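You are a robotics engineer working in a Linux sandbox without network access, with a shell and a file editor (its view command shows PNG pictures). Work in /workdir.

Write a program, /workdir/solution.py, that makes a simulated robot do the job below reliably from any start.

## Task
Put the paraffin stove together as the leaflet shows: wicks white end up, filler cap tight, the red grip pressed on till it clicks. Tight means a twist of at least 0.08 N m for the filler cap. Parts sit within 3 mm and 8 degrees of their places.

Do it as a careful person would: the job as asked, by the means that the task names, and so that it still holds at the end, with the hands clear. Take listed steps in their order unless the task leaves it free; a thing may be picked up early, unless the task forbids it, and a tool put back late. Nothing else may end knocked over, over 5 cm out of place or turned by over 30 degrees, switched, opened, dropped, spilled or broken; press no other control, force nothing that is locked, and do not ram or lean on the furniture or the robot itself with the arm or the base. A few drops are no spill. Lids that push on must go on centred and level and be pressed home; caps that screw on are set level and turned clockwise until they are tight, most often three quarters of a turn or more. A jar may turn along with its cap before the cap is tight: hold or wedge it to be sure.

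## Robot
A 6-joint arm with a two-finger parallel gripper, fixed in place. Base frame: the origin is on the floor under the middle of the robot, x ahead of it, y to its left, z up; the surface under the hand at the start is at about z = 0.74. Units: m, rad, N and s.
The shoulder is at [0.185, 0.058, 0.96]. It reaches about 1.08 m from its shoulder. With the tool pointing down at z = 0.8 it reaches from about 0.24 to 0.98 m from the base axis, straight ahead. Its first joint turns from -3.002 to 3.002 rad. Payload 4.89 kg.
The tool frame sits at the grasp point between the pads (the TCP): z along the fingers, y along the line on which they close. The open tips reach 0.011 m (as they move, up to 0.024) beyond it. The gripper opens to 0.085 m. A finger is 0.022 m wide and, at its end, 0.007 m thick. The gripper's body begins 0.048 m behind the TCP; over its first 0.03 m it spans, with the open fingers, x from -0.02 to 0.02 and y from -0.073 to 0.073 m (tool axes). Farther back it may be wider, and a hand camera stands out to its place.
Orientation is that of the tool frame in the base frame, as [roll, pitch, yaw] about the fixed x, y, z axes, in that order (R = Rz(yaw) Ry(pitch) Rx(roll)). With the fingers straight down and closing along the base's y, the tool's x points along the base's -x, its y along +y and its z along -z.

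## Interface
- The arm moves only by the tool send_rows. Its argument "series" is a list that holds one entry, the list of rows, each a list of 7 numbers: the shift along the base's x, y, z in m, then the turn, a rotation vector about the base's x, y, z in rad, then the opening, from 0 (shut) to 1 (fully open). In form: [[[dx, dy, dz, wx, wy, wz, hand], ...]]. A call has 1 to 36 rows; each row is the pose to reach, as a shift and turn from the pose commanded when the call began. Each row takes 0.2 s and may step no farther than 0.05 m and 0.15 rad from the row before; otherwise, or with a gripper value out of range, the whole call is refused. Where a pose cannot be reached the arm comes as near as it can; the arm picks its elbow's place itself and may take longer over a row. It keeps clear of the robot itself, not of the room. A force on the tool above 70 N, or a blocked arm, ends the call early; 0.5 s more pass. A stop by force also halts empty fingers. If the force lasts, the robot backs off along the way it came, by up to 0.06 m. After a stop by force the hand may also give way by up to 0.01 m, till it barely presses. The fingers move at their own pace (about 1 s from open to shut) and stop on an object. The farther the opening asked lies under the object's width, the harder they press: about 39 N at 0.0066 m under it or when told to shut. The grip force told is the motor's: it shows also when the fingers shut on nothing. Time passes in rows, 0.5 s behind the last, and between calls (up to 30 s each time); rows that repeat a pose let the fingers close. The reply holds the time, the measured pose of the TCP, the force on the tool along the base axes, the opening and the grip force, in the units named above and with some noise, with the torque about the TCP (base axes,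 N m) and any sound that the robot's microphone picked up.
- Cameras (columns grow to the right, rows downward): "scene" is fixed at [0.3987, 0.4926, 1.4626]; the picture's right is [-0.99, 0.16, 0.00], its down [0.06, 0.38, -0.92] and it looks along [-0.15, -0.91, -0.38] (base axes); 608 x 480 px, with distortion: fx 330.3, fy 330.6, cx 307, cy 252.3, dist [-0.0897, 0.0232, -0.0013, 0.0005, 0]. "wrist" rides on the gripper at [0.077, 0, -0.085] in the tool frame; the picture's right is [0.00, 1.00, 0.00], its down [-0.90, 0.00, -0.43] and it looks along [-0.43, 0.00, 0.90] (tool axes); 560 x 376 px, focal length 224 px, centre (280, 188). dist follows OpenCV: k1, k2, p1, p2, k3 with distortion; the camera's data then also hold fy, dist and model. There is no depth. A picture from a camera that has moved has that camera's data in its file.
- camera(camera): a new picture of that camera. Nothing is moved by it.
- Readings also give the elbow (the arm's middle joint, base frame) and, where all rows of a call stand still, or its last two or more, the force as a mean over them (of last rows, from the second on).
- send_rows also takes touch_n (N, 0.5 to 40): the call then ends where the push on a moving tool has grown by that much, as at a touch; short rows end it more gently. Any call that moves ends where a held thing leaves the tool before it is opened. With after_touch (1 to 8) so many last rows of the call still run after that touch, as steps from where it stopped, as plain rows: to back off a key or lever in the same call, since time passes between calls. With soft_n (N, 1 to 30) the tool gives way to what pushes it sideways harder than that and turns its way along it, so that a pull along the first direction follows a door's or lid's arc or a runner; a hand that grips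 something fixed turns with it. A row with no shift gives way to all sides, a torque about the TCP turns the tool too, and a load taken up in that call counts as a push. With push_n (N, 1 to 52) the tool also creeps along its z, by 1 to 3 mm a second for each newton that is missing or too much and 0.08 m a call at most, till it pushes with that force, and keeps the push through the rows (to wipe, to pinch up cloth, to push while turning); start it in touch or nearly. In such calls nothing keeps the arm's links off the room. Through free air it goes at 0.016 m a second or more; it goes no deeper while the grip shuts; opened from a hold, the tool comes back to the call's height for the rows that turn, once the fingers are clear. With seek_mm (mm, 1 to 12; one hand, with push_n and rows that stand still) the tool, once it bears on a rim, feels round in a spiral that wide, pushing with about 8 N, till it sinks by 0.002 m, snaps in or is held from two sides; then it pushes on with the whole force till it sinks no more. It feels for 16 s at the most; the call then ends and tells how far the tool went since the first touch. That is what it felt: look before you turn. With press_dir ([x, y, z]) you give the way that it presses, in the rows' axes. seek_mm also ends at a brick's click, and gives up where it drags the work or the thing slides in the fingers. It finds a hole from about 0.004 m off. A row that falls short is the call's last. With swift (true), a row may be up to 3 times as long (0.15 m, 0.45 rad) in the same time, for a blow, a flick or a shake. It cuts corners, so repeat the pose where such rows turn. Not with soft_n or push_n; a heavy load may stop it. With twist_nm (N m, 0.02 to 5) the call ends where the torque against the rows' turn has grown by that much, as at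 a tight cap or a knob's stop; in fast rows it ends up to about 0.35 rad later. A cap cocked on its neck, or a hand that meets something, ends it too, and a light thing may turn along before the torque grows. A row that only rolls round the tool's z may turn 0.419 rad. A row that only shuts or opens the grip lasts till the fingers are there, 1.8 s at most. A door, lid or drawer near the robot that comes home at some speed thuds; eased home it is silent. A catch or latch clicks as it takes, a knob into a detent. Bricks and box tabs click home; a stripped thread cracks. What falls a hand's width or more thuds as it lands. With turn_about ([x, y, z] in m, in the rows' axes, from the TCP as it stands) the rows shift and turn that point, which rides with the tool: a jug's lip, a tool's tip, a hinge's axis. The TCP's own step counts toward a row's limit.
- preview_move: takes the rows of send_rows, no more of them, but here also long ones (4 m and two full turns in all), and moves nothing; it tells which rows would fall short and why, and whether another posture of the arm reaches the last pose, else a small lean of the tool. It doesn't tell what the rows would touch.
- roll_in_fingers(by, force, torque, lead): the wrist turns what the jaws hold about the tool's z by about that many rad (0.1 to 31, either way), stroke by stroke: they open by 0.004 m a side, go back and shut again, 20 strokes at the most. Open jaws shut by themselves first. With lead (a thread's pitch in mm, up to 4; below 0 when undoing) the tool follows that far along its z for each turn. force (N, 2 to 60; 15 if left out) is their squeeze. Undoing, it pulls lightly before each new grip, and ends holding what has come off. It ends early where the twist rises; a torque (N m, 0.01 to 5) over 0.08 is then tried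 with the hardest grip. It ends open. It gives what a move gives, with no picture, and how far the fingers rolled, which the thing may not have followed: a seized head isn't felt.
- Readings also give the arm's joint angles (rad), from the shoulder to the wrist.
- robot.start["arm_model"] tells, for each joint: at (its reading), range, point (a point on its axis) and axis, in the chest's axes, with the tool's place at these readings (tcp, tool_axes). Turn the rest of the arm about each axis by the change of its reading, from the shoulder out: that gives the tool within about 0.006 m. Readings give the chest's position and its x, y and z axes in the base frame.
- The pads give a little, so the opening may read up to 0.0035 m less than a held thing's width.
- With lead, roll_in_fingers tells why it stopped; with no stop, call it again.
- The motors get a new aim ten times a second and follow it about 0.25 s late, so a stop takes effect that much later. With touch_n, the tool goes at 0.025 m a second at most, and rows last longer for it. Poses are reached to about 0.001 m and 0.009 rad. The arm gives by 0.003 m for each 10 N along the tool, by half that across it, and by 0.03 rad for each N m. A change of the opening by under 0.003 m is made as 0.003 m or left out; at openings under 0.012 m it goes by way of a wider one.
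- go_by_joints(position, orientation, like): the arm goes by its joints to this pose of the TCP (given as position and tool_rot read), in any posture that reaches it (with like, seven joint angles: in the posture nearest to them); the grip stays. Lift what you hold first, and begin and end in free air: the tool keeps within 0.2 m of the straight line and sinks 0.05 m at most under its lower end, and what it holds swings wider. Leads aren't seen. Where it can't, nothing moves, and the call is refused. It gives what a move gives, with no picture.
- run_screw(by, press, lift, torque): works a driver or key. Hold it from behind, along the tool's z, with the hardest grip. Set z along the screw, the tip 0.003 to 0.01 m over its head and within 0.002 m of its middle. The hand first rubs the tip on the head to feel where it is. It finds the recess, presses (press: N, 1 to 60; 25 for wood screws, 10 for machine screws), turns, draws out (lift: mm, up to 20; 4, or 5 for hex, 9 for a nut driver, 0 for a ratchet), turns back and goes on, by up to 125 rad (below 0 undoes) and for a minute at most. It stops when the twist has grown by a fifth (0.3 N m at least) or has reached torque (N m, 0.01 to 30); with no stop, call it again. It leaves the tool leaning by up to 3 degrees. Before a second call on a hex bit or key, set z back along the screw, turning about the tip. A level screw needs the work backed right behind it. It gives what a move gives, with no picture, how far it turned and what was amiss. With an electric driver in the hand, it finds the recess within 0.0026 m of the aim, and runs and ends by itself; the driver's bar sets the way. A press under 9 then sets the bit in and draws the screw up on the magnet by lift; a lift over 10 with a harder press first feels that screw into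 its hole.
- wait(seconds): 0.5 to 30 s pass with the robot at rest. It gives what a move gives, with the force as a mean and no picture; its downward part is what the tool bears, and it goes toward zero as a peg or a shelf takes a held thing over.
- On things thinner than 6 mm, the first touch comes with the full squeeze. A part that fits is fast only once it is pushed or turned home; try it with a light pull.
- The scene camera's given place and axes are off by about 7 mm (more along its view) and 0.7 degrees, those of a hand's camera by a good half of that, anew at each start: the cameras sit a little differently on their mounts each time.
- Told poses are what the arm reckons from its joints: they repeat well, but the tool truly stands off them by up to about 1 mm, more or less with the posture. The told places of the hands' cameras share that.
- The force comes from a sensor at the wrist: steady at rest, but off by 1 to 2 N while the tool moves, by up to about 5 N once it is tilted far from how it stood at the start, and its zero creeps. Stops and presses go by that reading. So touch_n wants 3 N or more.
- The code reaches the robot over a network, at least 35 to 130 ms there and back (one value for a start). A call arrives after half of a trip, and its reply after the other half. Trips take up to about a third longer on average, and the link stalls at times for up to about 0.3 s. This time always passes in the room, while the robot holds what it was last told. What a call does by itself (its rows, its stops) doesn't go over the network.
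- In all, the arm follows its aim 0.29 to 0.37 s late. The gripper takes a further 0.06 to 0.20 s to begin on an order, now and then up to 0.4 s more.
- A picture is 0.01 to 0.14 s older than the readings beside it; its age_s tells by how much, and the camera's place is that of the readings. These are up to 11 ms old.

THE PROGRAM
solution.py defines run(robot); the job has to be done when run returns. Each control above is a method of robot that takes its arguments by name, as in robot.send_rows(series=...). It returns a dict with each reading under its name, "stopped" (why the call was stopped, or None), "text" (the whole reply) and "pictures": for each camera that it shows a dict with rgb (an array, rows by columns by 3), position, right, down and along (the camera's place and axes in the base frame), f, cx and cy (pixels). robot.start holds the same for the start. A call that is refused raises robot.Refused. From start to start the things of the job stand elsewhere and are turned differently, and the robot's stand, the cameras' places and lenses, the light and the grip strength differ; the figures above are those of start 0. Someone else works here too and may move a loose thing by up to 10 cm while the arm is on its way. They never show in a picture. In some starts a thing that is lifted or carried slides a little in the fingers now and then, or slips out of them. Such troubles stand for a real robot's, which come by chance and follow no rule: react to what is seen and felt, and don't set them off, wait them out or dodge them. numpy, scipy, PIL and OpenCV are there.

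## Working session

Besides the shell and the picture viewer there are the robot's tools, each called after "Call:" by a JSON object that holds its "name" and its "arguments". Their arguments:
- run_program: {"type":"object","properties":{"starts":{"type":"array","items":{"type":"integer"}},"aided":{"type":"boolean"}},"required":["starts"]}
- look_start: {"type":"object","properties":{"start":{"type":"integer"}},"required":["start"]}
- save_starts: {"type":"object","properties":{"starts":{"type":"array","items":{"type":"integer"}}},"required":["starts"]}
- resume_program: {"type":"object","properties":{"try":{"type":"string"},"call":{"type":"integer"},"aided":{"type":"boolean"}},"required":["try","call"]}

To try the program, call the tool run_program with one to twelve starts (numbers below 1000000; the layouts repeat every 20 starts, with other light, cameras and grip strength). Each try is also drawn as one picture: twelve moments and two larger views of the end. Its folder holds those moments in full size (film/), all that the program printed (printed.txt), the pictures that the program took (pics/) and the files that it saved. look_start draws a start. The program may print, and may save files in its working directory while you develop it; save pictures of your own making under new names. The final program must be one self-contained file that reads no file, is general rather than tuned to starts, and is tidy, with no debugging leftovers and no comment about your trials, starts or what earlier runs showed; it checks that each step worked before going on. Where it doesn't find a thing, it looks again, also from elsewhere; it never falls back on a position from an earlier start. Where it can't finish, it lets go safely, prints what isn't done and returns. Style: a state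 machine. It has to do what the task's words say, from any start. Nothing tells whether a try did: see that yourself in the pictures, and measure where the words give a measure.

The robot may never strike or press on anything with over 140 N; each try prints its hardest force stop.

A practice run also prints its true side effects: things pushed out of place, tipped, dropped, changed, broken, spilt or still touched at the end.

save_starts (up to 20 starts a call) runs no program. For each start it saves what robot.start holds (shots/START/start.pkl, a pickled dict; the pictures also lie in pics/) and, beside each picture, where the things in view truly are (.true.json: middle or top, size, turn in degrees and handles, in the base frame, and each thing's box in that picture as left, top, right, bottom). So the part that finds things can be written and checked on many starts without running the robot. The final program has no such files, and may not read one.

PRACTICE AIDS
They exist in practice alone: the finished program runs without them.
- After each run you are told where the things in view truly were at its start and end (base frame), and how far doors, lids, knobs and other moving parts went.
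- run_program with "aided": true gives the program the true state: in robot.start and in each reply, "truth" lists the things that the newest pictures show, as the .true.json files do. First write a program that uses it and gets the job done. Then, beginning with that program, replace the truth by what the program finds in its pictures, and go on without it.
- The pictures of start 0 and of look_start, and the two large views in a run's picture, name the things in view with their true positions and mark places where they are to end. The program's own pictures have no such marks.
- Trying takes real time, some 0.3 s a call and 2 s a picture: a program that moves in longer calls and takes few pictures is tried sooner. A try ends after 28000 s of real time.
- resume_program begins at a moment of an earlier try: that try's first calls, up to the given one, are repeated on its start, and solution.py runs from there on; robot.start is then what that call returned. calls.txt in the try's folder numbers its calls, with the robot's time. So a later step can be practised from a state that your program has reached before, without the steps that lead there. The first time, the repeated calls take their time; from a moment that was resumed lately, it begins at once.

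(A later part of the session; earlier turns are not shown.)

```bash
cd /workdir && cat src/c_view.py src/d_shapes.py
```

```text
# ---------------------------------------------------------------- pictures

def told_pose(picture):
    u, _, vt = np.linalg.svd(np.stack([picture[k] for k in ("right", "down", "along")], 1).astype(float))
    return Pose(picture["position"], u @ vt)


def sample(image, pixels):
    """Bilinear samples of an image at pixel places of any shape; zero outside."""
    places = np.clip(pixels, -9, 9000).astype(np.float32).reshape(-1, 2)
    count = len(places)
    grid = np.concatenate([places, np.zeros((-count % 512 + 512, 2), np.float32)]).reshape(-1, 512, 2)
    values = cv2.remap(image, grid, None, cv2.INTER_LINEAR)
    return values.reshape(-1, *image.shape[2:])[:count].reshape(*pixels.shape[:-1], *image.shape[2:])


def hand_hulls(gap):
    """Convex pieces, in the tool frame, that cover what the wrist camera sees of the hand."""
    tip, half = tip_reach(gap), gap / 2

    def slab(side, x, inner, outer, z):
        return [(a, side * b, z) for a in (-x, x) for b in (inner, outer)]

    tip -= 0.001
    hulls = [slab(1, 0.021, -0.04, 0.04, -0.054) + slab(1, 0.04, -0.04, 0.04, -0.085)]
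    for side in (-1, 1):
        hulls += [slab(side, 0.011, half, half + 0.007, tip) + slab(side, 0.011, half, half + 0.007, tip - 0.04),
                  slab(side, 0.007, half + 0.002, half + 0.014, tip - 0.007)
                  + slab(side, 0.007, half + 0.002, half + 0.015, tip - 0.04),
                  slab(side, 0.01, half + 0.002, half + 0.014, tip - 0.038)
                  + slab(side, 0.018, half, half + 0.014, tip - 0.052) + slab(side, 0.018, 0.005, 0.02, -0.072),
                  slab(side, 0.007, half + 0.01, half + 0.031, tip - 0.041)
                  + slab(side, 0.007, 0.035, 0.066 + 0.1 * gap, -0.058 - 0.25 * gap)
                  + slab(side, 0.007, 0.035, 0.06, -0.09)]
    return [np.array(h) for h in hulls]


class View:
    """A picture with its camera. `error` corrects the told camera by a shift and a turn."""

    def __init__(self, picture, error=np.zeros(6), tool=None, gap=FULL_GAP):
        self.picture, self.told, self.tool, self.gap = picture, told_pose(picture), tool, gap
        self.size = np.array(picture["rgb"].shape[1::-1])
        self.rgb = cv2.GaussianBlur(picture["rgb"].astype(np.float32), (0, 0), 0.6)
        self.tone = np.sqrt(self.rgb + 8) * 20
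        self.fields = {}
        self.correct(error)

    def correct(self, error):
        self.error = np.array(error)
        self.camera = self.camera_with(error)
        self.fields.clear()
        self.free = np.ones(self.rgb.shape[:2], np.float32)
        self.free[:3], self.free[-3:], self.free[:, :3], self.free[:, -3:] = 0, 0, 0, 0
        if self.tool is not None:
            for hull in hand_hulls(self.gap):
                corners = np.clip(self.project(self.tool(hull)), -3000, 3000)
                cv2.fillConvexPoly(self.free, cv2.convexHull(np.round(corners).astype(np.int32)), 0)
            self.free = cv2.erode(self.free, np.ones((3, 3)))

    def camera_with(self, error):
        return self.told @ Pose(error[:3], turn(error[3:6]))

    def project(self, points, error=None):
        camera, error = (self.camera, self.error) if error is None else (self.camera_with(error), error)
        local = (points - camera.p) @ camera.R
        xy = local[..., :2] / np.maximum(local[..., 2:], 1e-3)
        picture = self.picture
        if "dist" in picture:
            k1, k2 = picture["dist"][:2]
            r2 = np.minimum((xy ** 2).sum(-1, keepdims=True), 3)
            xy = xy * (1 + k1 * r2 + k2 * r2 ** 2)
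        focal = np.array([picture["f"], picture.get("fy", picture["f"])])
        return xy * focal + [picture["cx"], picture["cy"]]

    def pixel(self, point):
        """The size of one pixel at a point, in metres."""
        return float(max((point - self.camera.p) @ self.camera.axis, 0.05) / self.picture["f"])

    def sees(self, points):
        return sample(self.free, self.project(points)) > 0.9

    def colour(self, points):
        return sample(self.rgb, self.project(points))

    def tints(self, points, table):
        """Colours against the table's, as logarithms: red over green, blue over green, brightness."""
        ratio = np.log((self.colour(points) + 6) / (table + 6))
        return ratio[..., [0, 2, 1]] - ratio[..., 1:2] * [1, 1, 0]

    def table_colour(self):
        """The commonest of the cool colours in sight."""
        colours = self.rgb[self.free > 0] + 6
        colours = colours[(colours[:, 2] > 0.95 * colours[:, 0]) & (colours[:, 1] > 60)]
        cells = np.round(np.log(colours[:, ::2] / colours[:, 1:2]) / 0.025) @ [1, 1000]
        values, counts = np.unique(cells, return_counts=True)
        return np.median(colours[cells == values[counts.argmax()]], 0) - 6

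    def field(self, blur):
        """Edge directions as doubled angles, with strong and moderate edges counting nearly alike."""
        if blur not in self.fields:
            smooth = cv2.GaussianBlur(self.tone, (0, 0), 0.5 + 0.25 * blur)
            gx, gy = (cv2.Sobel(smooth, cv2.CV_32F, *d, scale=0.125) for d in ((1, 0), (0, 1)))
            doubled = np.dstack([(gx * gx - gy * gy).sum(2), 2 * (gx * gy).sum(2)])
            strength = np.linalg.norm(doubled, axis=2)
            nearby = cv2.GaussianBlur(cv2.dilate(strength, np.ones((3, 3))), (0, 0), 1.0)
            field = doubled * (self.free / (nearby + 25 + 4 * np.median(strength)))[..., None]
            self.fields[blur] = cv2.GaussianBlur(field, (0, 0), blur) if blur else field
        return self.fields[blur]

    def normals(self, points, tangents, error=None):
        pixels = self.project(points, error)
        along = unit(self.project(points + 1e-4 * tangents, error) - pixels)
        return pixels, np.stack([-along[..., 1], along[..., 0]], -1)

    def agreement(self, points, tangents, blur):
        """For each model point, how well a picture edge runs along it (-1 to 1), and if it is in sight."""
        pixels, n = self.normals(points, tangents)
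        field = sample(self.field(blur), pixels)
        fit = field[..., 0] * (n[..., 0] ** 2 - n[..., 1] ** 2) + field[..., 1] * 2 * n[..., 0] * n[..., 1]
        return fit, sample(self.free, pixels)

    def edges_near(self, points, tangents, signs, span, error=None):
        """The picture edge within `span` pixels of each model point: found?, place and normal.

        A row of `signs` that is not zero says how the colour has to change from inside to outside.
        """
        pixels, n = self.normals(points, tangents, error)
        steps = np.arange(-span - 0.5, span + 0.51, 0.25)
        profile = sample(self.tone, pixels[:, None] + n[:, None] * steps[:, None])
        slope, steps = profile[:, 4:] - profile[:, :-4], steps[2:-2]
        strength = np.where(signs.any(1)[:, None], (slope * signs[:, None]).sum(2), np.linalg.norm(slope, axis=2))
        peak = (strength[:, 1:-1] >= strength[:, :-2]) & (strength[:, 1:-1] > strength[:, 2:])
        merit = np.where(peak, strength[:, 1:-1], 0) * np.exp(-0.7 * (steps[1:-1] / span) ** 2)
        best, rows = merit.argmax(1) + 1, np.arange(len(points))
        before, top, after = (strength[rows, best + k] for k in (-1, 0, 1))
        offset = steps[best] + 0.125 * np.clip((before - after) / np.minimum(before - 2 * top + after, -1e-6), -1, 1)
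        places = pixels + n * offset[:, None]
        found = (merit.max(1) > 4) & (sample(self.free, pixels) > 0.9) & (sample(self.free, places) > 0.9)
        return found, places, n


# ---------------------------------------------------------------- shapes

PLAIN = (0, 0, 0)
FROM_BRASS = (-0.6, -0.15, 0.75)
FROM_RED = (-0.6, 0.55, 0.55)
FROM_WHITE = (0.1, -0.3, -0.95)
TO_GREEN = (-0.8, 0.5, -0.3)
FROM_DARK = (0.58, 0.58, 0.58)
TO_DARK = (-0.58, -0.58, -0.58)
TO_BRASS = (0.85, 0.4, -0.3)


def drum(radius, foot, top, bore=-1.0, at=(0, 0)):
    """An upright cylinder or tube."""
    return [at[0], at[1], radius, bore, foot, top]


def edge_rows(points, tangents, change, facing):
    """Edge points as rows: place, tangent, the way that has to face the eye, change of colour outward."""
    return np.hstack([points, tangents, facing * np.cross(tangents, UP), np.tile(change, (len(points), 1))])


def circle(radius, z, at=(0, 0), change=PLAIN, facing=0):
    count = int(np.clip(TAU * radius / 0.004, 20, 72))
    angles = np.arange(count) * TAU / count
    return edge_rows(at_height(at, z) + radius * radial(angles), radial(angles + np.pi / 2), change, facing)


def border(corners, change=PLAIN, facing=0, step=0.004):
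    """Edge points along a run of straight lines, which goes anticlockwise round its inside."""
    rows = []
    for a, b in zip(np.array(corners[:-1], float), np.array(corners[1:], float)):
        count = int(np.ceil(np.linalg.norm(b - a) / step))
        along = (np.arange(count)[:, None] + 0.5) / count
        rows.append(edge_rows(a + (b - a) * along, np.tile(unit(b - a), (count, 1)), change, facing))
    return np.vstack(rows)


def disc(radius, foot, top, at=(0, 0), change=PLAIN):
    """The silhouette of a flat disc; with foot and top exchanged, that of a hole."""
    return np.vstack([circle(radius, foot, at, change, 1), circle(radius, top, at, change, -1)])


def block(x0, x1, y, foot, top, change=PLAIN):
    """The silhouette of a low block."""
    corners = [(x1, y), (x0, y), (x0, -y), (x1, -y), (x1, y)]
    return np.vstack([border([(*c, z) for c in corners], change, facing) for z, facing in ((foot, 1), (top, -1))])


def spun(edges, angle):
    """Edge points turned about the upright axis."""
    return np.hstack([edges[:, k:k + 3] @ yawed(angle).T for k in (0, 3, 6)] + [edges[:, 9:]])


class Shape:
    """A thing in its own frame, whose origin is the middle of its foot.

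    `walls` are drums whose sides show as edges; `bulk` are further drums that only take up room.
    """

    def __init__(self, edges, walls=(), bulk=()):
        self.edges = np.vstack(edges)
        self.walls = np.array(walls, float).reshape(-1, 6)
        self.drums = np.vstack([self.walls, np.array(bulk, float).reshape(-1, 6)])
        self.height = self.drums[:, 5].max()
        self.radius = (np.hypot(self.drums[:, 0], self.drums[:, 1]) + self.drums[:, 2]).max()

    def outline(self, eye):
        """The edge points in sight from `eye`, with the silhouettes of the walls."""
        rows = [self.edges[((eye - self.edges[:, :3]) * self.edges[:, 6:9]).sum(1) >= 0]]
        for x, y, radius, _, foot, top in self.walls:
            toward = eye - [x, y, 0]
            if flat(toward) > 1.3 * radius:
                for side in (-1, 1):
                    rim = [x, y, 0] + radius * radial(bearing(toward) + side * np.arccos(radius / flat(toward)))
                    rows.append(border([at_height(rim, z) for z in (foot, top)[::side]], step=0.003))
        rows = np.vstack(rows)
        return rows[~self.hides(eye, rows[:, :3])]

    def hides(self, eye, points, margin=-0.0004):
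        radius, bore, foot, top = self.drums[:, 2:].T
        ray, start = (eye - points)[:, None], points[:, None, :2] - self.drums[:, :2]
        rise = np.where(abs(ray[..., 2]) < 1e-6, 1e-6, ray[..., 2])
        first, last = np.sort([np.clip((z - points[:, 2:]) / rise, 0, 1) for z in (foot - margin, top + margin)], 0)
        closest = np.clip(-(ray[..., :2] * start).sum(2) / ((ray[..., :2] ** 2).sum(2) + 1e-12), first, last)
        near, *ends = (np.linalg.norm(start + t[..., None] * ray[..., :2], axis=2) for t in (closest, first, last))
        return ((last > first) & (near < radius + margin) & (np.maximum(*ends) > bore - margin)).any(1)

    def distance(self, points):
        """How far each point is from the bulk."""
        radius, bore, foot, top = self.drums[:, 2:].T
        out, z = np.linalg.norm(points[:, None, :2] - self.drums[:, :2], axis=2), points[:, 2:]
        across, along = np.maximum(out - radius, bore - out), np.maximum(foot - z, z - top)
        outside = np.hypot(np.maximum(across, 0), np.maximum(along, 0))
        return (outside + np.minimum(np.maximum(across, along), 0)).min(1)


def sleeve(radius, height, wall):
    return Shape([circle(radius, height), circle(radius - wall, height), circle(radius, 0), circle(radius - wall, 0)],
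                 [drum(radius, 0, height, radius - wall)])


THIRDS = np.arange(3) * TAU / 3
TUBES = 0.045 * radial((np.arange(8) + 0.5) * TAU / 8)
SOCKETS = 0.103 * radial(THIRDS + np.pi)
NECK = 0.137 * radial(TAU / 3)
PIN = np.array([0.135, 0, 0])
PLATE, BOSS, SOCKET_TOP, NECK_TOP, PIN_TOP, LEVER_TOP = 0.09, 0.096, 0.076, 0.0675, 0.081, 0.0675

STOVE = Shape(
    [circle(0.0862, PLATE, change=TO_GREEN), circle(0.0275, BOSS), circle(0.0095, 0.067, NECK, TO_BRASS),
     circle(0.0557, BOSS, change=TO_DARK), circle(0.0531, BOSS, change=FROM_DARK),
     circle(0.0766, BOSS, change=TO_DARK), circle(0.0741, BOSS, change=FROM_DARK),
     *[circle(0.0085, PLATE, at, FROM_BRASS) for at in TUBES],
     *[circle(0.006, SOCKET_TOP, at, FROM_DARK) for at in SOCKETS],
     *[circle(0.01, SOCKET_TOP, at) for at in SOCKETS],
     border([(0.095, -0.0067, LEVER_TOP), (0.142, -0.0067, LEVER_TOP), (0.142, 0.0067, LEVER_TOP),
             (0.095, 0.0067, LEVER_TOP)], TO_DARK)],
    bulk=[drum(0.12, 0, 0.045), drum(0.1, 0.045, 0.06), drum(0.0862, 0.06, PLATE), drum(0.0275, PLATE, BOSS),
          drum(0.0557, PLATE, BOSS, 0.0531), drum(0.0766, PLATE, BOSS, 0.0741),
          drum(0.016, 0, 0.055, at=NECK), drum(0.012, 0.055, 0.065, at=NECK),
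          drum(0.003, LEVER_TOP, PIN_TOP, at=PIN), drum(0.007, LEVER_TOP - 0.003, LEVER_TOP, at=PIN),
          *[drum(0.01, 0.045, SOCKET_TOP, at=at) for at in SOCKETS]])
CAP = Shape([disc(0.016, 0, 0.0158, change=FROM_BRASS)], [drum(0.016, 0, 0.0158)])
GRIP = Shape([disc(0.0107, 0.0005, 0.021, change=FROM_RED)], [drum(0.0107, 0, 0.021)], [drum(0.008, 0.021, 0.024)])
WICK = Shape([circle(0.0047, 0.0587, facing=-1), circle(0.0053, 0.044, change=FROM_WHITE, facing=1),
              circle(0.005, 0.001, facing=1)], [drum(0.0053, 0.002, 0.058)])
SMALL_SLEEVE = sleeve(0.033, 0.075, 0.003)
LARGE_SLEEVE = sleeve(0.0608, 0.08, 0.0028)
SHIELD = sleeve(0.0818, 0.0975, 0.002)
SPREADER = Shape([disc(0.0367, 0.006, 0.009), circle(0.0072, 0.025, facing=-1)], [drum(0.0075, 0.009, 0.025)],
                 [drum(0.0367, 0.006, 0.009), drum(0.028, 0, 0.006)])
POST = Shape([disc(0.0088, 0.135, 0.14), circle(0.0045, 0.001, facing=1)],
             [drum(0.0052, 0.002, 0.135), drum(0.003, 0.14, 0.148)],
             [drum(0.0088, 0.135, 0.14), drum(0.0015, 0.148, 0.152)])
EYES = 0.103 * radial(THIRDS + np.pi)
RING = Shape(
    [disc(0.0941, 0, 0.0035), disc(0.0765, 0.0035, 0.0005), *[disc(0.0107, 0.001, 0.007, at) for at in EYES],
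     *[disc(0.0048, 0.006, 0.002, at) for at in EYES],
     *[spun(block(0.041, 0.075, 0.001, 0.004, 0.021), angle) for angle in THIRDS]],
    bulk=[drum(0.094, 0, 0.0035, 0.0765), *[drum(0.0107, 0, 0.007, 0.0048, at) for at in EYES],
          *[drum(0.001, 0.004, 0.021, at=r * radial(a)) for a in THIRDS for r in np.arange(0.042, 0.094, 0.005)]])


def rack(length, width, height, holes):
    """A wooden block; the drums that stand for it leave the holes' room free."""
    return Shape([block(-length / 2, length / 2, width / 2, 0, height, FROM_BRASS),
                  *[circle(0.0062, height, at, FROM_DARK, 1) for at in holes]],
                 bulk=[drum(0.02, 0, height, at=(x, y)) for x in np.linspace(-1, 1, 6) * (length / 2 - 0.02)
                       for y in np.linspace(-1, 1, 2) * (width / 2 - 0.02)])


WICK_HOLES = np.array([(x, y, 0) for y in (-0.017, 0.017) for x in (-0.045, -0.015, 0.015, 0.045)])
POST_HOLES = np.array([(x, 0, 0) for x in (-0.036, 0, 0.036)])
WICK_RACK = rack(0.124, 0.067, 0.022, WICK_HOLES)
POST_RACK = rack(0.109, 0.04, 0.03, POST_HOLES)


# ---------------------------------------------------------------- kinds of things

def hoop(radius, *heights, count=6):
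    return np.vstack([radius * radial((np.arange(count) + k / 2) * TAU / count) + UP * z
                      for k, z in enumerate(heights)])


class Kind:
    """How a kind of thing looks and how it is handled.

    `skin` are points within it, and `tint` bounds their colour (see View.tints). `period` is the turn that
    maps it onto itself, 0 if it is round. The pads take it across `width`, `out` from its axis, with their
    tips at the height `tips`. It goes `entry` deep into its seat and is set down with the force `push`.
    """

    def __init__(self, name, shape, skin, tint, period=0.0, width=0.0, out=0.0, tips=0.0, entry=0.0, push=8.0):
        self.name, self.shape, self.skin, self.tint, self.period = name, shape, skin, np.array(tint), period
        self.width, self.out, self.tips, self.entry, self.push = width, out, tips, entry, push
        self.play = 0.012 if 0.005 < width < 0.012 else 0.016

    def likeness(self, tints):
        beyond = np.maximum(np.maximum(self.tint[:, 0] - tints, tints - self.tint[:, 1]), 0)
        return np.exp(-0.5 * ((beyond / [0.03, 0.04, 0.2]) ** 2).sum(-1))


WOOD = [(0.2, 0.45), (-0.6, -0.25), (-0.7, 0.4)]
GREY = [(0.055, 0.2), (-0.17, -0.02), (-1.5, -0.2)]
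TANK = Kind("stove", STOVE, hoop(0.113, 0.035, 0.035), [(-0.9, -0.15), (-0.7, -0.15), (-1.6, 0.2)], TAU)
WICK_STAND = Kind("wick rack", WICK_RACK, hoop(0.026, 0.018, 0.012), WOOD, np.pi)
POST_STAND = Kind("post rack", POST_RACK, hoop(0.016, 0.025, 0.012), WOOD, np.pi)
FILLER_CAP = Kind("filler cap", CAP, hoop(0.009, 0.012), [(0.1, 0.6), (-1.8, -0.42), (-1.5, 0.6)],
                  width=0.0335, tips=0.004, entry=0.011, push=6)
LEVER_GRIP = Kind("red grip", GRIP, hoop(0.005, 0.014), [(0.55, 2.0), (-0.4, 0.1), (-2.2, 0.2)],
                  width=0.0218, tips=0.006, entry=0.014, push=14)
STOVE_WICK = Kind("wick", WICK, hoop(0.002, 0.053), [(0.06, 0.25), (-0.3, -0.05), (-0.9, 0.7)],
                  width=0.0105, tips=0.044, entry=0.035, push=12)
SMALL = Kind("small sleeve", SMALL_SLEEVE, hoop(0.03, 0.03, 0.06), GREY, width=0.066, tips=0.048, entry=0.006)
FLAME_SPREADER = Kind("flame spreader", SPREADER, hoop(0.026, 0.008, 0.008), GREY,
                      width=0.015, tips=0.0115, entry=0.006, push=6)
LARGE = Kind("large sleeve", LARGE_SLEEVE, hoop(0.058, 0.03, 0.06), GREY,
             width=0.003, out=0.0594, tips=0.058, entry=0.006)
HEAT_SHIELD = Kind("heat shield", SHIELD, hoop(0.079, 0.03, 0.07), [(-0.7, -0.12), (0.2, 0.7), (-1.8, 0.2)],
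                   width=0.003, out=0.0808, tips=0.075, entry=0.006)
STOVE_POST = Kind("post", POST, hoop(0.002, 0.07, 0.12), [(0.0, 0.3), (-0.3, 0.05), (-1.2, 0.7)],
                  width=0.0175, tips=0.117, entry=0.021, push=10)
POT_RING = Kind("pot ring", RING, hoop(0.085, 0.002, 0.002), [(0.04, 0.3), (-0.2, 0.02), (-2.5, -0.8)], TAU / 3,
                width=0.002, out=0.054, tips=0.004, entry=0.012)
```

```bash
cd /workdir && cat src/e_fit.py src/f_bench.py
```

```text
# ---------------------------------------------------------------- fitting shapes to pictures

def unhidden(points, view, others):
    """Which points the view can see; `others` are (shape, pose) pairs that may hide them."""
    clear = view.sees(points)
    for shape, pose in others:
        back = pose.inv()
        clear[clear] &= ~shape.hides(back(view.camera.p), back(points[clear]))
    return clear


def in_sight(shape, pose, view, others=()):
    edges = shape.outline(pose.inv()(view.camera.p))
    return edges[unhidden(pose(edges[:, :3]), view, others)]


class Fit:
    """The pose that lays a shape's edges onto those in the pictures.

    `slack` says how far the pose may be off (shift and turn, in `frame`), and `play` how far the camera
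    may be. `support` is the share of the `count` edge points in sight that the pictures bear out.
    """

    def __init__(self, shape, pose, views, slack, others=(), frame=None, play=np.zeros(6), spans=(5, 3, 2, 1.5)):
        self.shape, self.views, self.frame = shape, views, frame or Pose(pose.p)
        self.local = self.frame.inv() @ pose
        self.scale = np.concatenate([slack, play])
        self.state = np.zeros(12)
        for span in spans:
            self.match(span, others)
            self.solve(span)
        self.pose, self.change = self.unpack(self.state)
        self.support = float((abs(self.misses(self.state)) < 0.9).sum() / max(self.count, 12))

    def unpack(self, state):
        step = state * self.scale
        return self.frame @ Pose(step[:3], turn(step[3:6])) @ self.local, step[6:]

    def match(self, span, others):
        self.pairs, self.count = [], 0
        pose, change = self.unpack(self.state)
        for view in self.views:
            edges = in_sight(self.shape, pose, view, others)
            if len(edges):
                found, places, normals = view.edges_near(pose(edges[:, :3]), edges[:, 3:6] @ pose.R.T,
                                                         edges[:, 9:], span, view.error + change)
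                self.pairs.append((view, edges[found, :3], places[found], normals[found]))
                self.count += len(edges)

    def misses(self, state):
        pose, change = self.unpack(state)
        return np.concatenate([[]] + [((view.project(pose(points), view.error + change) - places) * normals).sum(1)
                                      for view, points, places, normals in self.pairs])

    def solve(self, span):
        """One step of robust least squares, with the slack as the prior."""
        free = np.flatnonzero(self.scale)
        misses = self.misses(self.state)
        slopes = np.stack([(self.misses(self.state + 0.01 * np.eye(12)[k]) - misses) / 0.01 for k in free], 1)
        step = np.zeros(len(free))
        for width in np.linspace(0.5, 0.25, 6) * span:
            weights = 1.5 / (1 + ((misses + slopes @ step) / width) ** 2)
            normal = slopes.T @ (slopes * weights[:, None]) + np.eye(len(free))
            step = -np.linalg.solve(normal, slopes.T @ (weights * misses) + self.state[free])
        self.state[free] += step


def colour_match(kind, pose, views, table, others=()):
    """How well the pictures show the kind's colour at this pose, from 0 to 1."""
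    points = pose(kind.skin)
    values = np.concatenate([kind.likeness(view.tints(points, table))[unhidden(points, view, others)]
                             for view in views])
    return float(values.sum() / max(len(values), 3))


def likely_spots(kind, view, table, centre, span):
    """Upright poses round `centre` at which colour and edges suggest the kind, the best first."""
    steps = np.arange(-span, span, 0.004)
    spots = centre + np.stack([*np.meshgrid(steps, steps), np.zeros((len(steps),) * 2)], -1).reshape(-1, 3)
    spots = spots[view.sees(spots + kind.skin[0]) | view.sees(spots + kind.skin[3])]
    skin = spots[:, None] + kind.skin
    seen = view.sees(skin)
    colour = (kind.likeness(view.tints(skin, table)) * seen).sum(1) / np.maximum(seen.sum(1), 0.6 * len(kind.skin))
    keep = np.argsort(-colour)[:min(600 if kind.period else 3000, (colour > 0.3).sum())]
    spots, colour = spots[keep], colour[keep]
    angles = np.arange(0, kind.period, 0.1) if kind.period else np.zeros(1)
    scores = np.zeros((len(angles), len(spots)))
    for row, angle in zip(scores, angles):
        edges = spun(kind.shape.edges[::1 + len(kind.shape.edges) // 150], angle)
        points = spots[:, None] + edges[:, :3]
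        fit, seen = view.agreement(points, edges[:, 3:6], 2)
        seen *= ((view.camera.p - points) * edges[:, 6:9]).sum(2) >= 0
        row[:] = colour ** 0.5 * (fit * seen).sum(1) / (seen.sum(1) + 0.1 * len(edges))
    best, poses = scores.max(0), []
    while len(poses) < 3 and len(best) and best.max() > 0.04:
        k = best.argmax()
        poses.append(Pose(spots[k], yawed(angles[scores[:, k].argmax()])))
        best[np.linalg.norm(spots - spots[k], axis=1) < 0.012] = 0
    return poses


def on_table(kind, pose, views, table, others):
    """Whether bare table shows round a thing that stands at this pose."""
    points = pose(hoop(kind.shape.radius + 0.012, 0, count=24))
    others = [*others, (kind.shape, pose)]
    tints = np.concatenate([view.tints(points, table)[unhidden(points, view, others)] for view in views])
    return (abs(tints[:, :2]).max(1) < 0.06).sum() > 0.25 * len(tints)


def search(kind, views, table, centre, span, others=(), height_slack=0.0):
    """Where the kind stands upright, within `span` of `centre`: a Fit, or None."""
    best, merit = None, 0.0
    slack = [0.006, 0.006, height_slack, 0, 0, 0.1 * bool(kind.period)]
    for view in views:
        for pose in likely_spots(kind, view, table, centre, span):
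            fit = Fit(kind.shape, pose, views, slack, others)
            colour = colour_match(kind, fit.pose, views, table, others)
            free = all(shape.distance(place.inv()(fit.pose(kind.skin))).min() > 0 for shape, place in others)
            if (free and fit.support > 0.45 and colour > 0.4 and fit.support * colour ** 0.3 > merit
                    and on_table(kind, fit.pose, views, table, others)):
                best, merit = fit, fit.support * colour ** 0.3
    return best


def green_spots(view, height):
    """The places at this height that look most like the stove's green tank, the best first."""
    steps = np.arange(-1.2, 1.2, 0.01)
    grid = np.stack([*np.meshgrid(steps, steps), np.full((len(steps),) * 2, height)], -1)
    red, green, blue = np.moveaxis(view.colour(grid), -1, 0)
    mask = ((green > 1.25 * red + 2) & (green > 1.1 * blue + 2)).astype(np.float32)
    score = (cv2.blur(mask, (25, 25)) - cv2.blur(mask, (45, 45))) * (np.linalg.norm(grid[..., :2], axis=2) < 1.2)
    spots = []
    while len(spots) < 3 and score.max() > 0.03:
        spots.append(grid[np.unravel_index(score.argmax(), score.shape)])
        score[np.linalg.norm(grid - spots[-1], axis=2) < 0.25] = 0
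    return spots


# ---------------------------------------------------------------- what stands where, and how to take it

class Part:
    """One part of the stove: where it belongs (in the stove's frame) and where it was last seen."""

    def __init__(self, kind, seat, stand=None, hole=None):
        self.kind, self.seat, self.stand, self.hole = kind, Pose(seat), stand, hole
        self.pose = None
        self.seated = False
        self.setbacks = 0


class Bench:
    """The stove, the racks and the parts, the parts in the leaflet's order."""

    def __init__(self):
        self.stove = None
        self.racks = {}
        self.parts = [
            Part(FILLER_CAP, NECK + UP * 0.056), Part(LEVER_GRIP, PIN + UP * LEVER_TOP),
            *[Part(STOVE_WICK, tube + UP * 0.055, WICK_STAND, hole) for tube, hole in zip(TUBES, WICK_HOLES)],
            Part(SMALL, UP * PLATE), Part(FLAME_SPREADER, UP * 0.159), Part(LARGE, UP * PLATE),
            Part(HEAT_SHIELD, UP * PLATE),
            *[Part(STOVE_POST, socket + UP * 0.055, POST_STAND, hole) for socket, hole in zip(SOCKETS, POST_HOLES)],
            Part(POT_RING, UP * 0.194)]

    @property
    def level(self):
        return self.stove.p[2]

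    def seat(self, part):
        return self.stove @ part.seat

    def things(self, but=None):
        """Everything known to stand about, as (shape, pose) pairs."""
        things = [(STOVE, self.stove)] if self.stove else []
        things += [(kind.shape, pose) for kind, pose in self.racks.items()]
        return things + [(p.kind.shape, p.pose) for p in self.parts if p.pose and p is not but]

    def set_rack(self, kind, pose):
        self.racks[kind] = pose
        for part in self.parts:
            if part.stand is kind and part.pose is None:
                part.pose = Pose(pose(part.hole))

    def room(self, tool, gap, but=None, lifts=(0, 0.015, 0.03, 0.05, 0.08)):
        """The least distance between the hand and any thing, as the hand comes down to this pose."""
        balls = hand_balls(gap)
        centres = np.vstack([tool(balls[:, :3]) + UP * lift for lift in lifts])
        radii = np.tile(balls[:, 3], len(lifts))
        return min((shape.distance(pose.inv()(centres)) - radii).min() for shape, pose in self.things(but)
                   if shape is STOVE or flat(pose.p - tool.p) < shape.radius + 0.2)

    def skyline(self, a, b, width, but=None):
        """The top of the highest thing within `width` of the way from a to b."""
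        way = np.linspace(a[:2], b[:2], 2 + int(flat(b - a) / 0.01))
        top = -np.inf
        for shape, pose in self.things(but):
            x, y, radius, _, _, z = shape.drums.T
            tops = pose(np.stack([x, y, z], 1))
            near = np.linalg.norm(tops[:, None, :2] - way, axis=2).min(1) < width + radius
            top = max(top, (tops[:, 2] + radius * np.sin(pose.tilt))[near].max(initial=top))
        return top


class Planner:
    """Chooses how to take a part so that the hand has room and the arm reaches, both there and at the seat."""

    LEANS = (0.0, 0.12, 0.24, 0.36, 0.5)

    def __init__(self, bench, reach):
        self.bench, self.reach = bench, reach

    @staticmethod
    def grasp(kind, lean, style):
        """The tool's pose in the part's frame, with the camera facing along the part's x."""
        axes = hand_down(np.pi * (style < 0) if kind.period else 0, lean)
        pinch = kind.out * (np.array([1.0, 0, 0]) if kind.period else np.array([0, style, 0]))
        pinch = pinch + UP * (kind.tips + 0.009 * np.cos(lean) + 0.011 * np.sin(lean))
        return Pose(pinch - axes[:, 2] * (tip_reach(kind.width) - 0.009), axes)

    @staticmethod
    def spins(kind, pose):
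        """The poses that look the same as this one."""
        return [pose @ Pose([0, 0, 0], yawed(a)) for a in np.arange(0, TAU - 0.01, kind.period or TAU / 24)]

    def cost(self, tool, gap, part, rise):
        heading = abs(self.reach.heading(tool) - self.reach.azimuth(tool.p))
        if heading > 2.3 or self.reach.spare(tool) < 0.008:
            return np.inf
        short = max(0.008 - self.reach.spare(Pose(tool.p + UP * rise, tool.R)), 0)
        room = self.bench.room(tool, gap, part)
        return 0.3 * heading ** 2 + 60 * short + 200 * max(0.01 - room, 0) + 1000 * max(0.002 - room, 0)

    def placing(self, part, grasp):
        """The cheapest of the seat's equal poses for a part held this way, and its cost."""
        options = []
        for seat in self.spins(part.kind, self.bench.seat(part)):
            tool = seat @ grasp
            cost = self.cost(tool, part.kind.width + EASE, part, self.bench.skyline(seat.p, seat.p, 0.03, part)
                             + 0.02 - seat.p[2])
            if cost < np.inf and not part.kind.out:
                eye, mouth = tool(CAMERA) + UP * (part.kind.entry + 0.008), seat([[0, 0, part.kind.entry + 0.008]])
                cost += 0.6 * any(shape.hides(pose.inv()(eye), pose.inv()(mouth))[0]
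                                  for shape, pose in self.bench.things(part))
            options.append((cost, seat))
        return min(options, key=lambda option: option[0])

    def picking(self, part):
        """The tool's pose in the part's frame for the cheapest way to take it and to seat it."""
        kind, best, chosen = part.kind, np.inf, None
        for lean in self.LEANS[:1] if kind is FILLER_CAP else self.LEANS:
            for style in (-1, 1) if kind.out else (1,):
                if 4 * lean < best:
                    grasp = self.grasp(kind, lean, style)
                    base = 4 * lean + self.placing(part, grasp)[0]
                    for pose in self.spins(kind, part.pose):
                        cost = base + self.cost(pose @ grasp, kind.width + kind.play, part, 0.05)
                        if cost < best:
                            best, chosen = cost, part.pose.inv() @ pose @ grasp
        if best > 12:
            raise Trouble(f"there is no way to get at the {kind.name}")
        return chosen
```

```bash
cd /workdir && cat src/g_job.py
```

```text
# ---------------------------------------------------------------- the job

class Job:
    """The state machine: each state is a method that does one step and returns the next state."""

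    LOOSE = (HEAT_SHIELD, LARGE, SMALL, POT_RING, FLAME_SPREADER, FILLER_CAP, LEVER_GRIP)

    def __init__(self, robot):
        self.robot = robot
        self.arm = Arm(robot)
        self.bench = Bench()
        self.planner = Planner(self.bench, self.arm.reach)
        self.error = np.zeros(6)
        self.table = None
        self.views = []
        self.part = self.grasp = self.hold = self.target = None

    def run(self):
        state = self.find_stove
        while state:
            try:
                state = state()
            except (Trouble, self.robot.Refused) as trouble:
                print(f"{state.__name__}: {trouble}")
                state = self.recover

    # ---- helpers

    def look(self):
        picture = self.robot.camera(camera="wrist")["pictures"]["wrist"]
        return View(picture, self.error, self.arm.pose, self.arm.gap)

    def travel(self, goal):
        """Go up, across and down to a pose, with the hand and what it holds clear of all that stands about."""
        start, held = self.arm.aim, self.part if self.hold else None
        floor = self.bench.level + 0.1 if self.bench.stove else TABLE + 0.28
        height = max(floor + 0.05, self.bench.skyline(start.p, goal.p, 0.06, held) + 0.05,
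                     self.bench.skyline(start.p, goal.p, 0.14, held) - 0.02)
        if held:
            feet = start @ self.hold, goal @ self.hold
            top = self.bench.skyline(feet[0].p, feet[1].p, held.kind.shape.radius + 0.03, held)
            height = max(height, max(top, floor) + 0.025 + start.p[2] - feet[0].p[2])
        corners = [Pose(at_height(pose.p, height), pose.R) for pose in (start, goal) if pose.p[2] < height - 0.002]
        self.arm.go(*corners, goal)

    def look_from(self, ahead, left, height=0.33, spin=0.0):
        """A picture from above a place given from the stove's middle, as seen from its lever."""
        stove = self.bench.stove
        self.travel(self.arm.reach.drawn_in(Pose(stove([-ahead, -left, height]), hand_down(stove.yaw + np.pi + spin))))
        return self.look()

    def search(self, kind, views, centre=None, span=0.7, but=None):
        centre = at_height(self.bench.stove.p if centre is None else centre, self.bench.level)
        return search(kind, views, self.table, centre, span, self.bench.things(but))

    def confirm(self, part, pose, view, slack):
        """The part's fit near a pose, or None if the picture doesn't show it there."""
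        others = self.bench.things(part)
        fit = Fit(part.kind.shape, pose, [view], slack, others)
        colour = colour_match(part.kind, fit.pose, [view], self.table, others)
        return fit if fit.support > 0.4 and colour > 0.3 else None

    # ---- getting one's bearings

    def find_stove(self):
        arm, scene = self.arm, View(self.robot.camera(camera="scene")["pictures"]["scene"])
        sweep = [arm.reach.root + 0.6 * radial(arm.reach.azimuth(arm.aim.p) + a) for a in (0, 0.7, -0.7, 1.4, -1.4)]
        arm.opening = 0.0
        for spot in green_spots(scene, TABLE + 0.045) + sweep:
            azimuth = arm.reach.azimuth(spot)
            above = at_height(spot - 0.06 * radial(azimuth), TABLE + 0.33)
            self.travel(arm.reach.drawn_in(Pose(above, hand_down(azimuth))))
            view = self.look()
            self.table = view.table_colour()
            fit = search(TANK, [view], self.table, at_height(arm.aim.p, TABLE), 0.45, height_slack=0.01)
            if fit:
                self.bench.stove, self.views = Pose(at_height(fit.pose.p, TABLE), fit.pose.R), [view]
                return self.calibrate
        raise Trouble("the stove is nowhere to be seen")

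    def calibrate(self):
        """Learn how the camera sits on the hand, from the stove as seen from several sides and as felt."""
        arm, bench = self.arm, self.bench
        rolls = [self.look_from(0, 0, 0.19, spin) for spin in (-1.9, 1.9, 0)]
        arm.go(Pose(bench.stove([0, 0, BOSS + 0.042]), arm.aim.R))
        if not arm.feel(-UP * 0.035, 3, 0.002):
            raise Trouble("the stove's boss wasn't felt")
        bench.stove.p[2] = arm.pose.p[2] - tip_reach(0) - BOSS
        self.views += [self.look_from(-0.08, 0.33), self.look_from(-0.08, -0.35)]
        fit = Fit(STOVE, bench.stove, self.views + rolls, [0.01, 0.01, 0, 0, 0, 0.03],
                  play=[0.005] * 3 + [0.008] * 3, spans=(12, 10, 8, 6, 4, 3, 2, 1.5, 1.5))
        if fit.support < 0.6:
            raise Trouble("the pictures of the stove don't agree")
        bench.stove, self.error = fit.pose, self.error + fit.change
        for view in self.views:
            view.correct(self.error)
        return self.survey

    def survey(self):
        for kind in (WICK_STAND, POST_STAND):
            fit = self.search(kind, self.views)
            if fit:
                self.bench.set_rack(kind, fit.pose)
        for kind in self.LOOSE:
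            fit = self.search(kind, self.views)
            next(part for part in self.bench.parts if part.kind is kind).pose = fit and fit.pose
        return self.choose

    def choose(self):
        self.part = next((part for part in self.bench.parts if not part.seated), None)
        if self.part is None:
            return self.finish
        return self.approach if self.part.pose else self.find_part

    def find_part(self):
        part = self.part
        kind = part.stand or part.kind
        for ahead, left in ((-0.17, -0.15), (-0.17, 0.2), (-0.1, -0.45), (0.1, -0.35), (0.1, 0.3), (0.1, 0)):
            self.arm.opening = 0.0
            fit = self.search(kind, [self.look_from(ahead, left)], but=part)
            if fit:
                if part.stand:
                    self.bench.set_rack(kind, fit.pose)
                else:
                    part.pose = fit.pose
                return self.approach
        raise Trouble(f"the {part.kind.name} is nowhere to be seen")

    # ---- taking a part

    def approach(self):
        part, arm, kind = self.part, self.arm, self.part.kind
        self.grasp = self.planner.picking(part)
        pick = part.pose @ self.grasp
        arm.opening = kind.width + kind.play
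        self.travel(Pose(pick.p + UP * (kind.shape.height - kind.tips + 0.025), pick.R))
        view = self.look()
        slack = [0.001, 0.001, 0, 0, 0, 0] if part.stand else [0.003, 0.003, 0, 0, 0, 0.03 * bool(kind.period)]
        fit = self.confirm(part, part.pose, view, slack)
        if fit:
            part.pose = fit.pose
            return self.take
        fit = None if part.stand else self.search(kind, [view], part.pose.p, 0.15, part)
        part.pose = fit and fit.pose
        raise Trouble(f"the {kind.name} is not where it was")

    def take(self):
        part, arm, kind = self.part, self.arm, self.part.kind
        pick = part.pose @ self.grasp
        arm.go(Pose(pick.p + UP * (kind.shape.height - kind.tips + 0.008), pick.R))
        arm.bring(np.zeros(3), pick.p, 0.001)
        if arm.feel(UP * (pick.p[2] - arm.aim.p[2]), 5):
            raise Trouble(f"the fingers met something on the way down to the {kind.name}")
        arm.set_gap(0)
        if abs(arm.gap - kind.width) > 0.003:
            raise Trouble(f"the fingers shut to {arm.gap:.4f} m, which is not the {kind.name}")
        self.hold = arm.pose.inv() @ part.pose
        self.hold.p[1] = self.grasp.inv().p[1]
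        return self.carry

    def carry(self):
        part, arm, kind = self.part, self.arm, self.part.kind
        if arm.shift(UP * (0.04 if part.stand else 0.015), 0.008):
            raise Trouble(f"the {kind.name} didn't come up freely")
        seat = self.bench.seat(part)
        self.spin = seat.inv() @ self.planner.placing(part, self.hold.inv())[1]
        goal = seat @ self.spin @ self.hold.inv()
        top = self.bench.skyline(seat.p, seat.p, kind.shape.radius + 0.02, part)
        self.travel(Pose(goal.p + UP * (top + 0.022 - seat.p[2]), goal.R))
        return self.aim

    # ---- seating it

    def sight(self):
        """See how the part lies in the fingers and where its seat is, and set the one over the other."""
        part, arm, bench, kind = self.part, self.arm, self.bench, self.part.kind
        view, tool = self.look(), arm.pose
        if arm.lost or arm.gap < kind.width - 0.003:
            raise Trouble(f"the {kind.name} has left the fingers")
        pinch = tool @ Pose([0, 0, tip_reach(kind.width) - 0.009])
        fit = Fit(kind.shape, tool @ self.hold, [view], [0.001, 0.0004, 0.002, 0.008, 0.02, 0.008],
                  bench.things(part), pinch)
        if fit.support > 0.4:
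            self.hold = tool.inv() @ fit.pose
        others = bench.things(part)[1:] + [(kind.shape, tool @ self.hold)]
        stove = Fit(STOVE, bench.stove, [view], [0.0007, 0.0007, 0, 0, 0, 0.002], others, spans=(3, 2, 1.5))
        self.target = (stove.pose if stove.support > 0.4 else bench.stove) @ part.seat @ self.spin
        held = tool @ self.hold
        spin = np.cross(held.axis, UP) + UP * wrap(self.target.yaw - held.yaw) * bool(kind.period)
        if np.linalg.norm(spin) > 0.02:
            axes = turn(spin) @ arm.aim.R
            arm.go(Pose(at_height(self.target.p, held.p[2]) - axes @ self.hold.p, axes))
        arm.bring(self.hold.p, self.target.p)

    def above_seat(self):
        return self.arm.pose(self.hold.p)[2] - self.target.p[2]

    def aim(self):
        kind = self.part.kind
        self.sight()
        drop = self.above_seat() - kind.entry - 0.007
        if drop > 0.025:
            if self.arm.feel(-UP * drop, 5):
                raise Trouble(f"the {kind.name} met something on its way down")
            self.sight()
        return self.insert

    def insert(self):
        arm, kind = self.arm, self.part.kind
        arm.sounds.clear()
        arm.feel(-UP * (self.above_seat() + 0.006), kind.push, 0.003)
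        if self.above_seat() > max(0.003, 0.5 * kind.entry):
            raise Trouble(f"the {kind.name} stopped {self.above_seat():.4f} m above its seat")
        return self.tighten if kind is FILLER_CAP else self.release

    def tighten(self):
        arm = self.arm
        for _ in range(4):
            arm.note(self.robot.roll_in_fingers(by=8, force=30, torque=0.15, lead=2))
            arm.aim, arm.opening = arm.pose, arm.gap
            if "rose to the torque" in arm.reading["text"]:
                return self.release
        raise Trouble("the filler cap doesn't get tight")

    def release(self):
        part, arm, kind = self.part, self.arm, self.part.kind
        if arm.opening == 0:
            arm.set_gap(kind.width + EASE)
        self.hold, part.pose = None, self.target
        arm.shift(UP * (kind.shape.height - kind.tips + 0.02), 0.008)
        return self.press if kind is LEVER_GRIP else self.check

    def press(self):
        arm, part = self.arm, self.part
        top = part.pose([0, 0, part.kind.shape.height])
        arm.opening = 0.0
        self.arm.go(Pose(top + UP * (tip_reach(0) + 0.018), hand_down(arm.reach.heading(arm.aim))))
        arm.set_gap(0)
        for force in (25, 40):
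            if not arm.sounds:
                arm.feel(-UP * 0.04, force, 0.002)
        arm.shift(UP * 0.03)
        if not arm.sounds:
            raise Trouble("the red grip didn't click")
        return self.check

    def check(self):
        part = self.part
        fit = self.confirm(part, part.pose, self.look(), [0.001, 0.001, 0.002, 0.01, 0.01, 0.01])
        part.seated = True
        return self.choose

    # ---- setbacks and the end

    def recover(self):
        arm, part = self.arm, self.part
        if part is None or self.hold or part.setbacks > 2:
            return None
        part.setbacks += 1
        arm.set_gap(part.kind.width + part.kind.play)
        arm.shift(UP * 0.03)
        return self.choose

    def finish(self):
        self.look_from(-0.03, 0, 0.31)
        return None


def run(robot):
    Job(robot).run()
```

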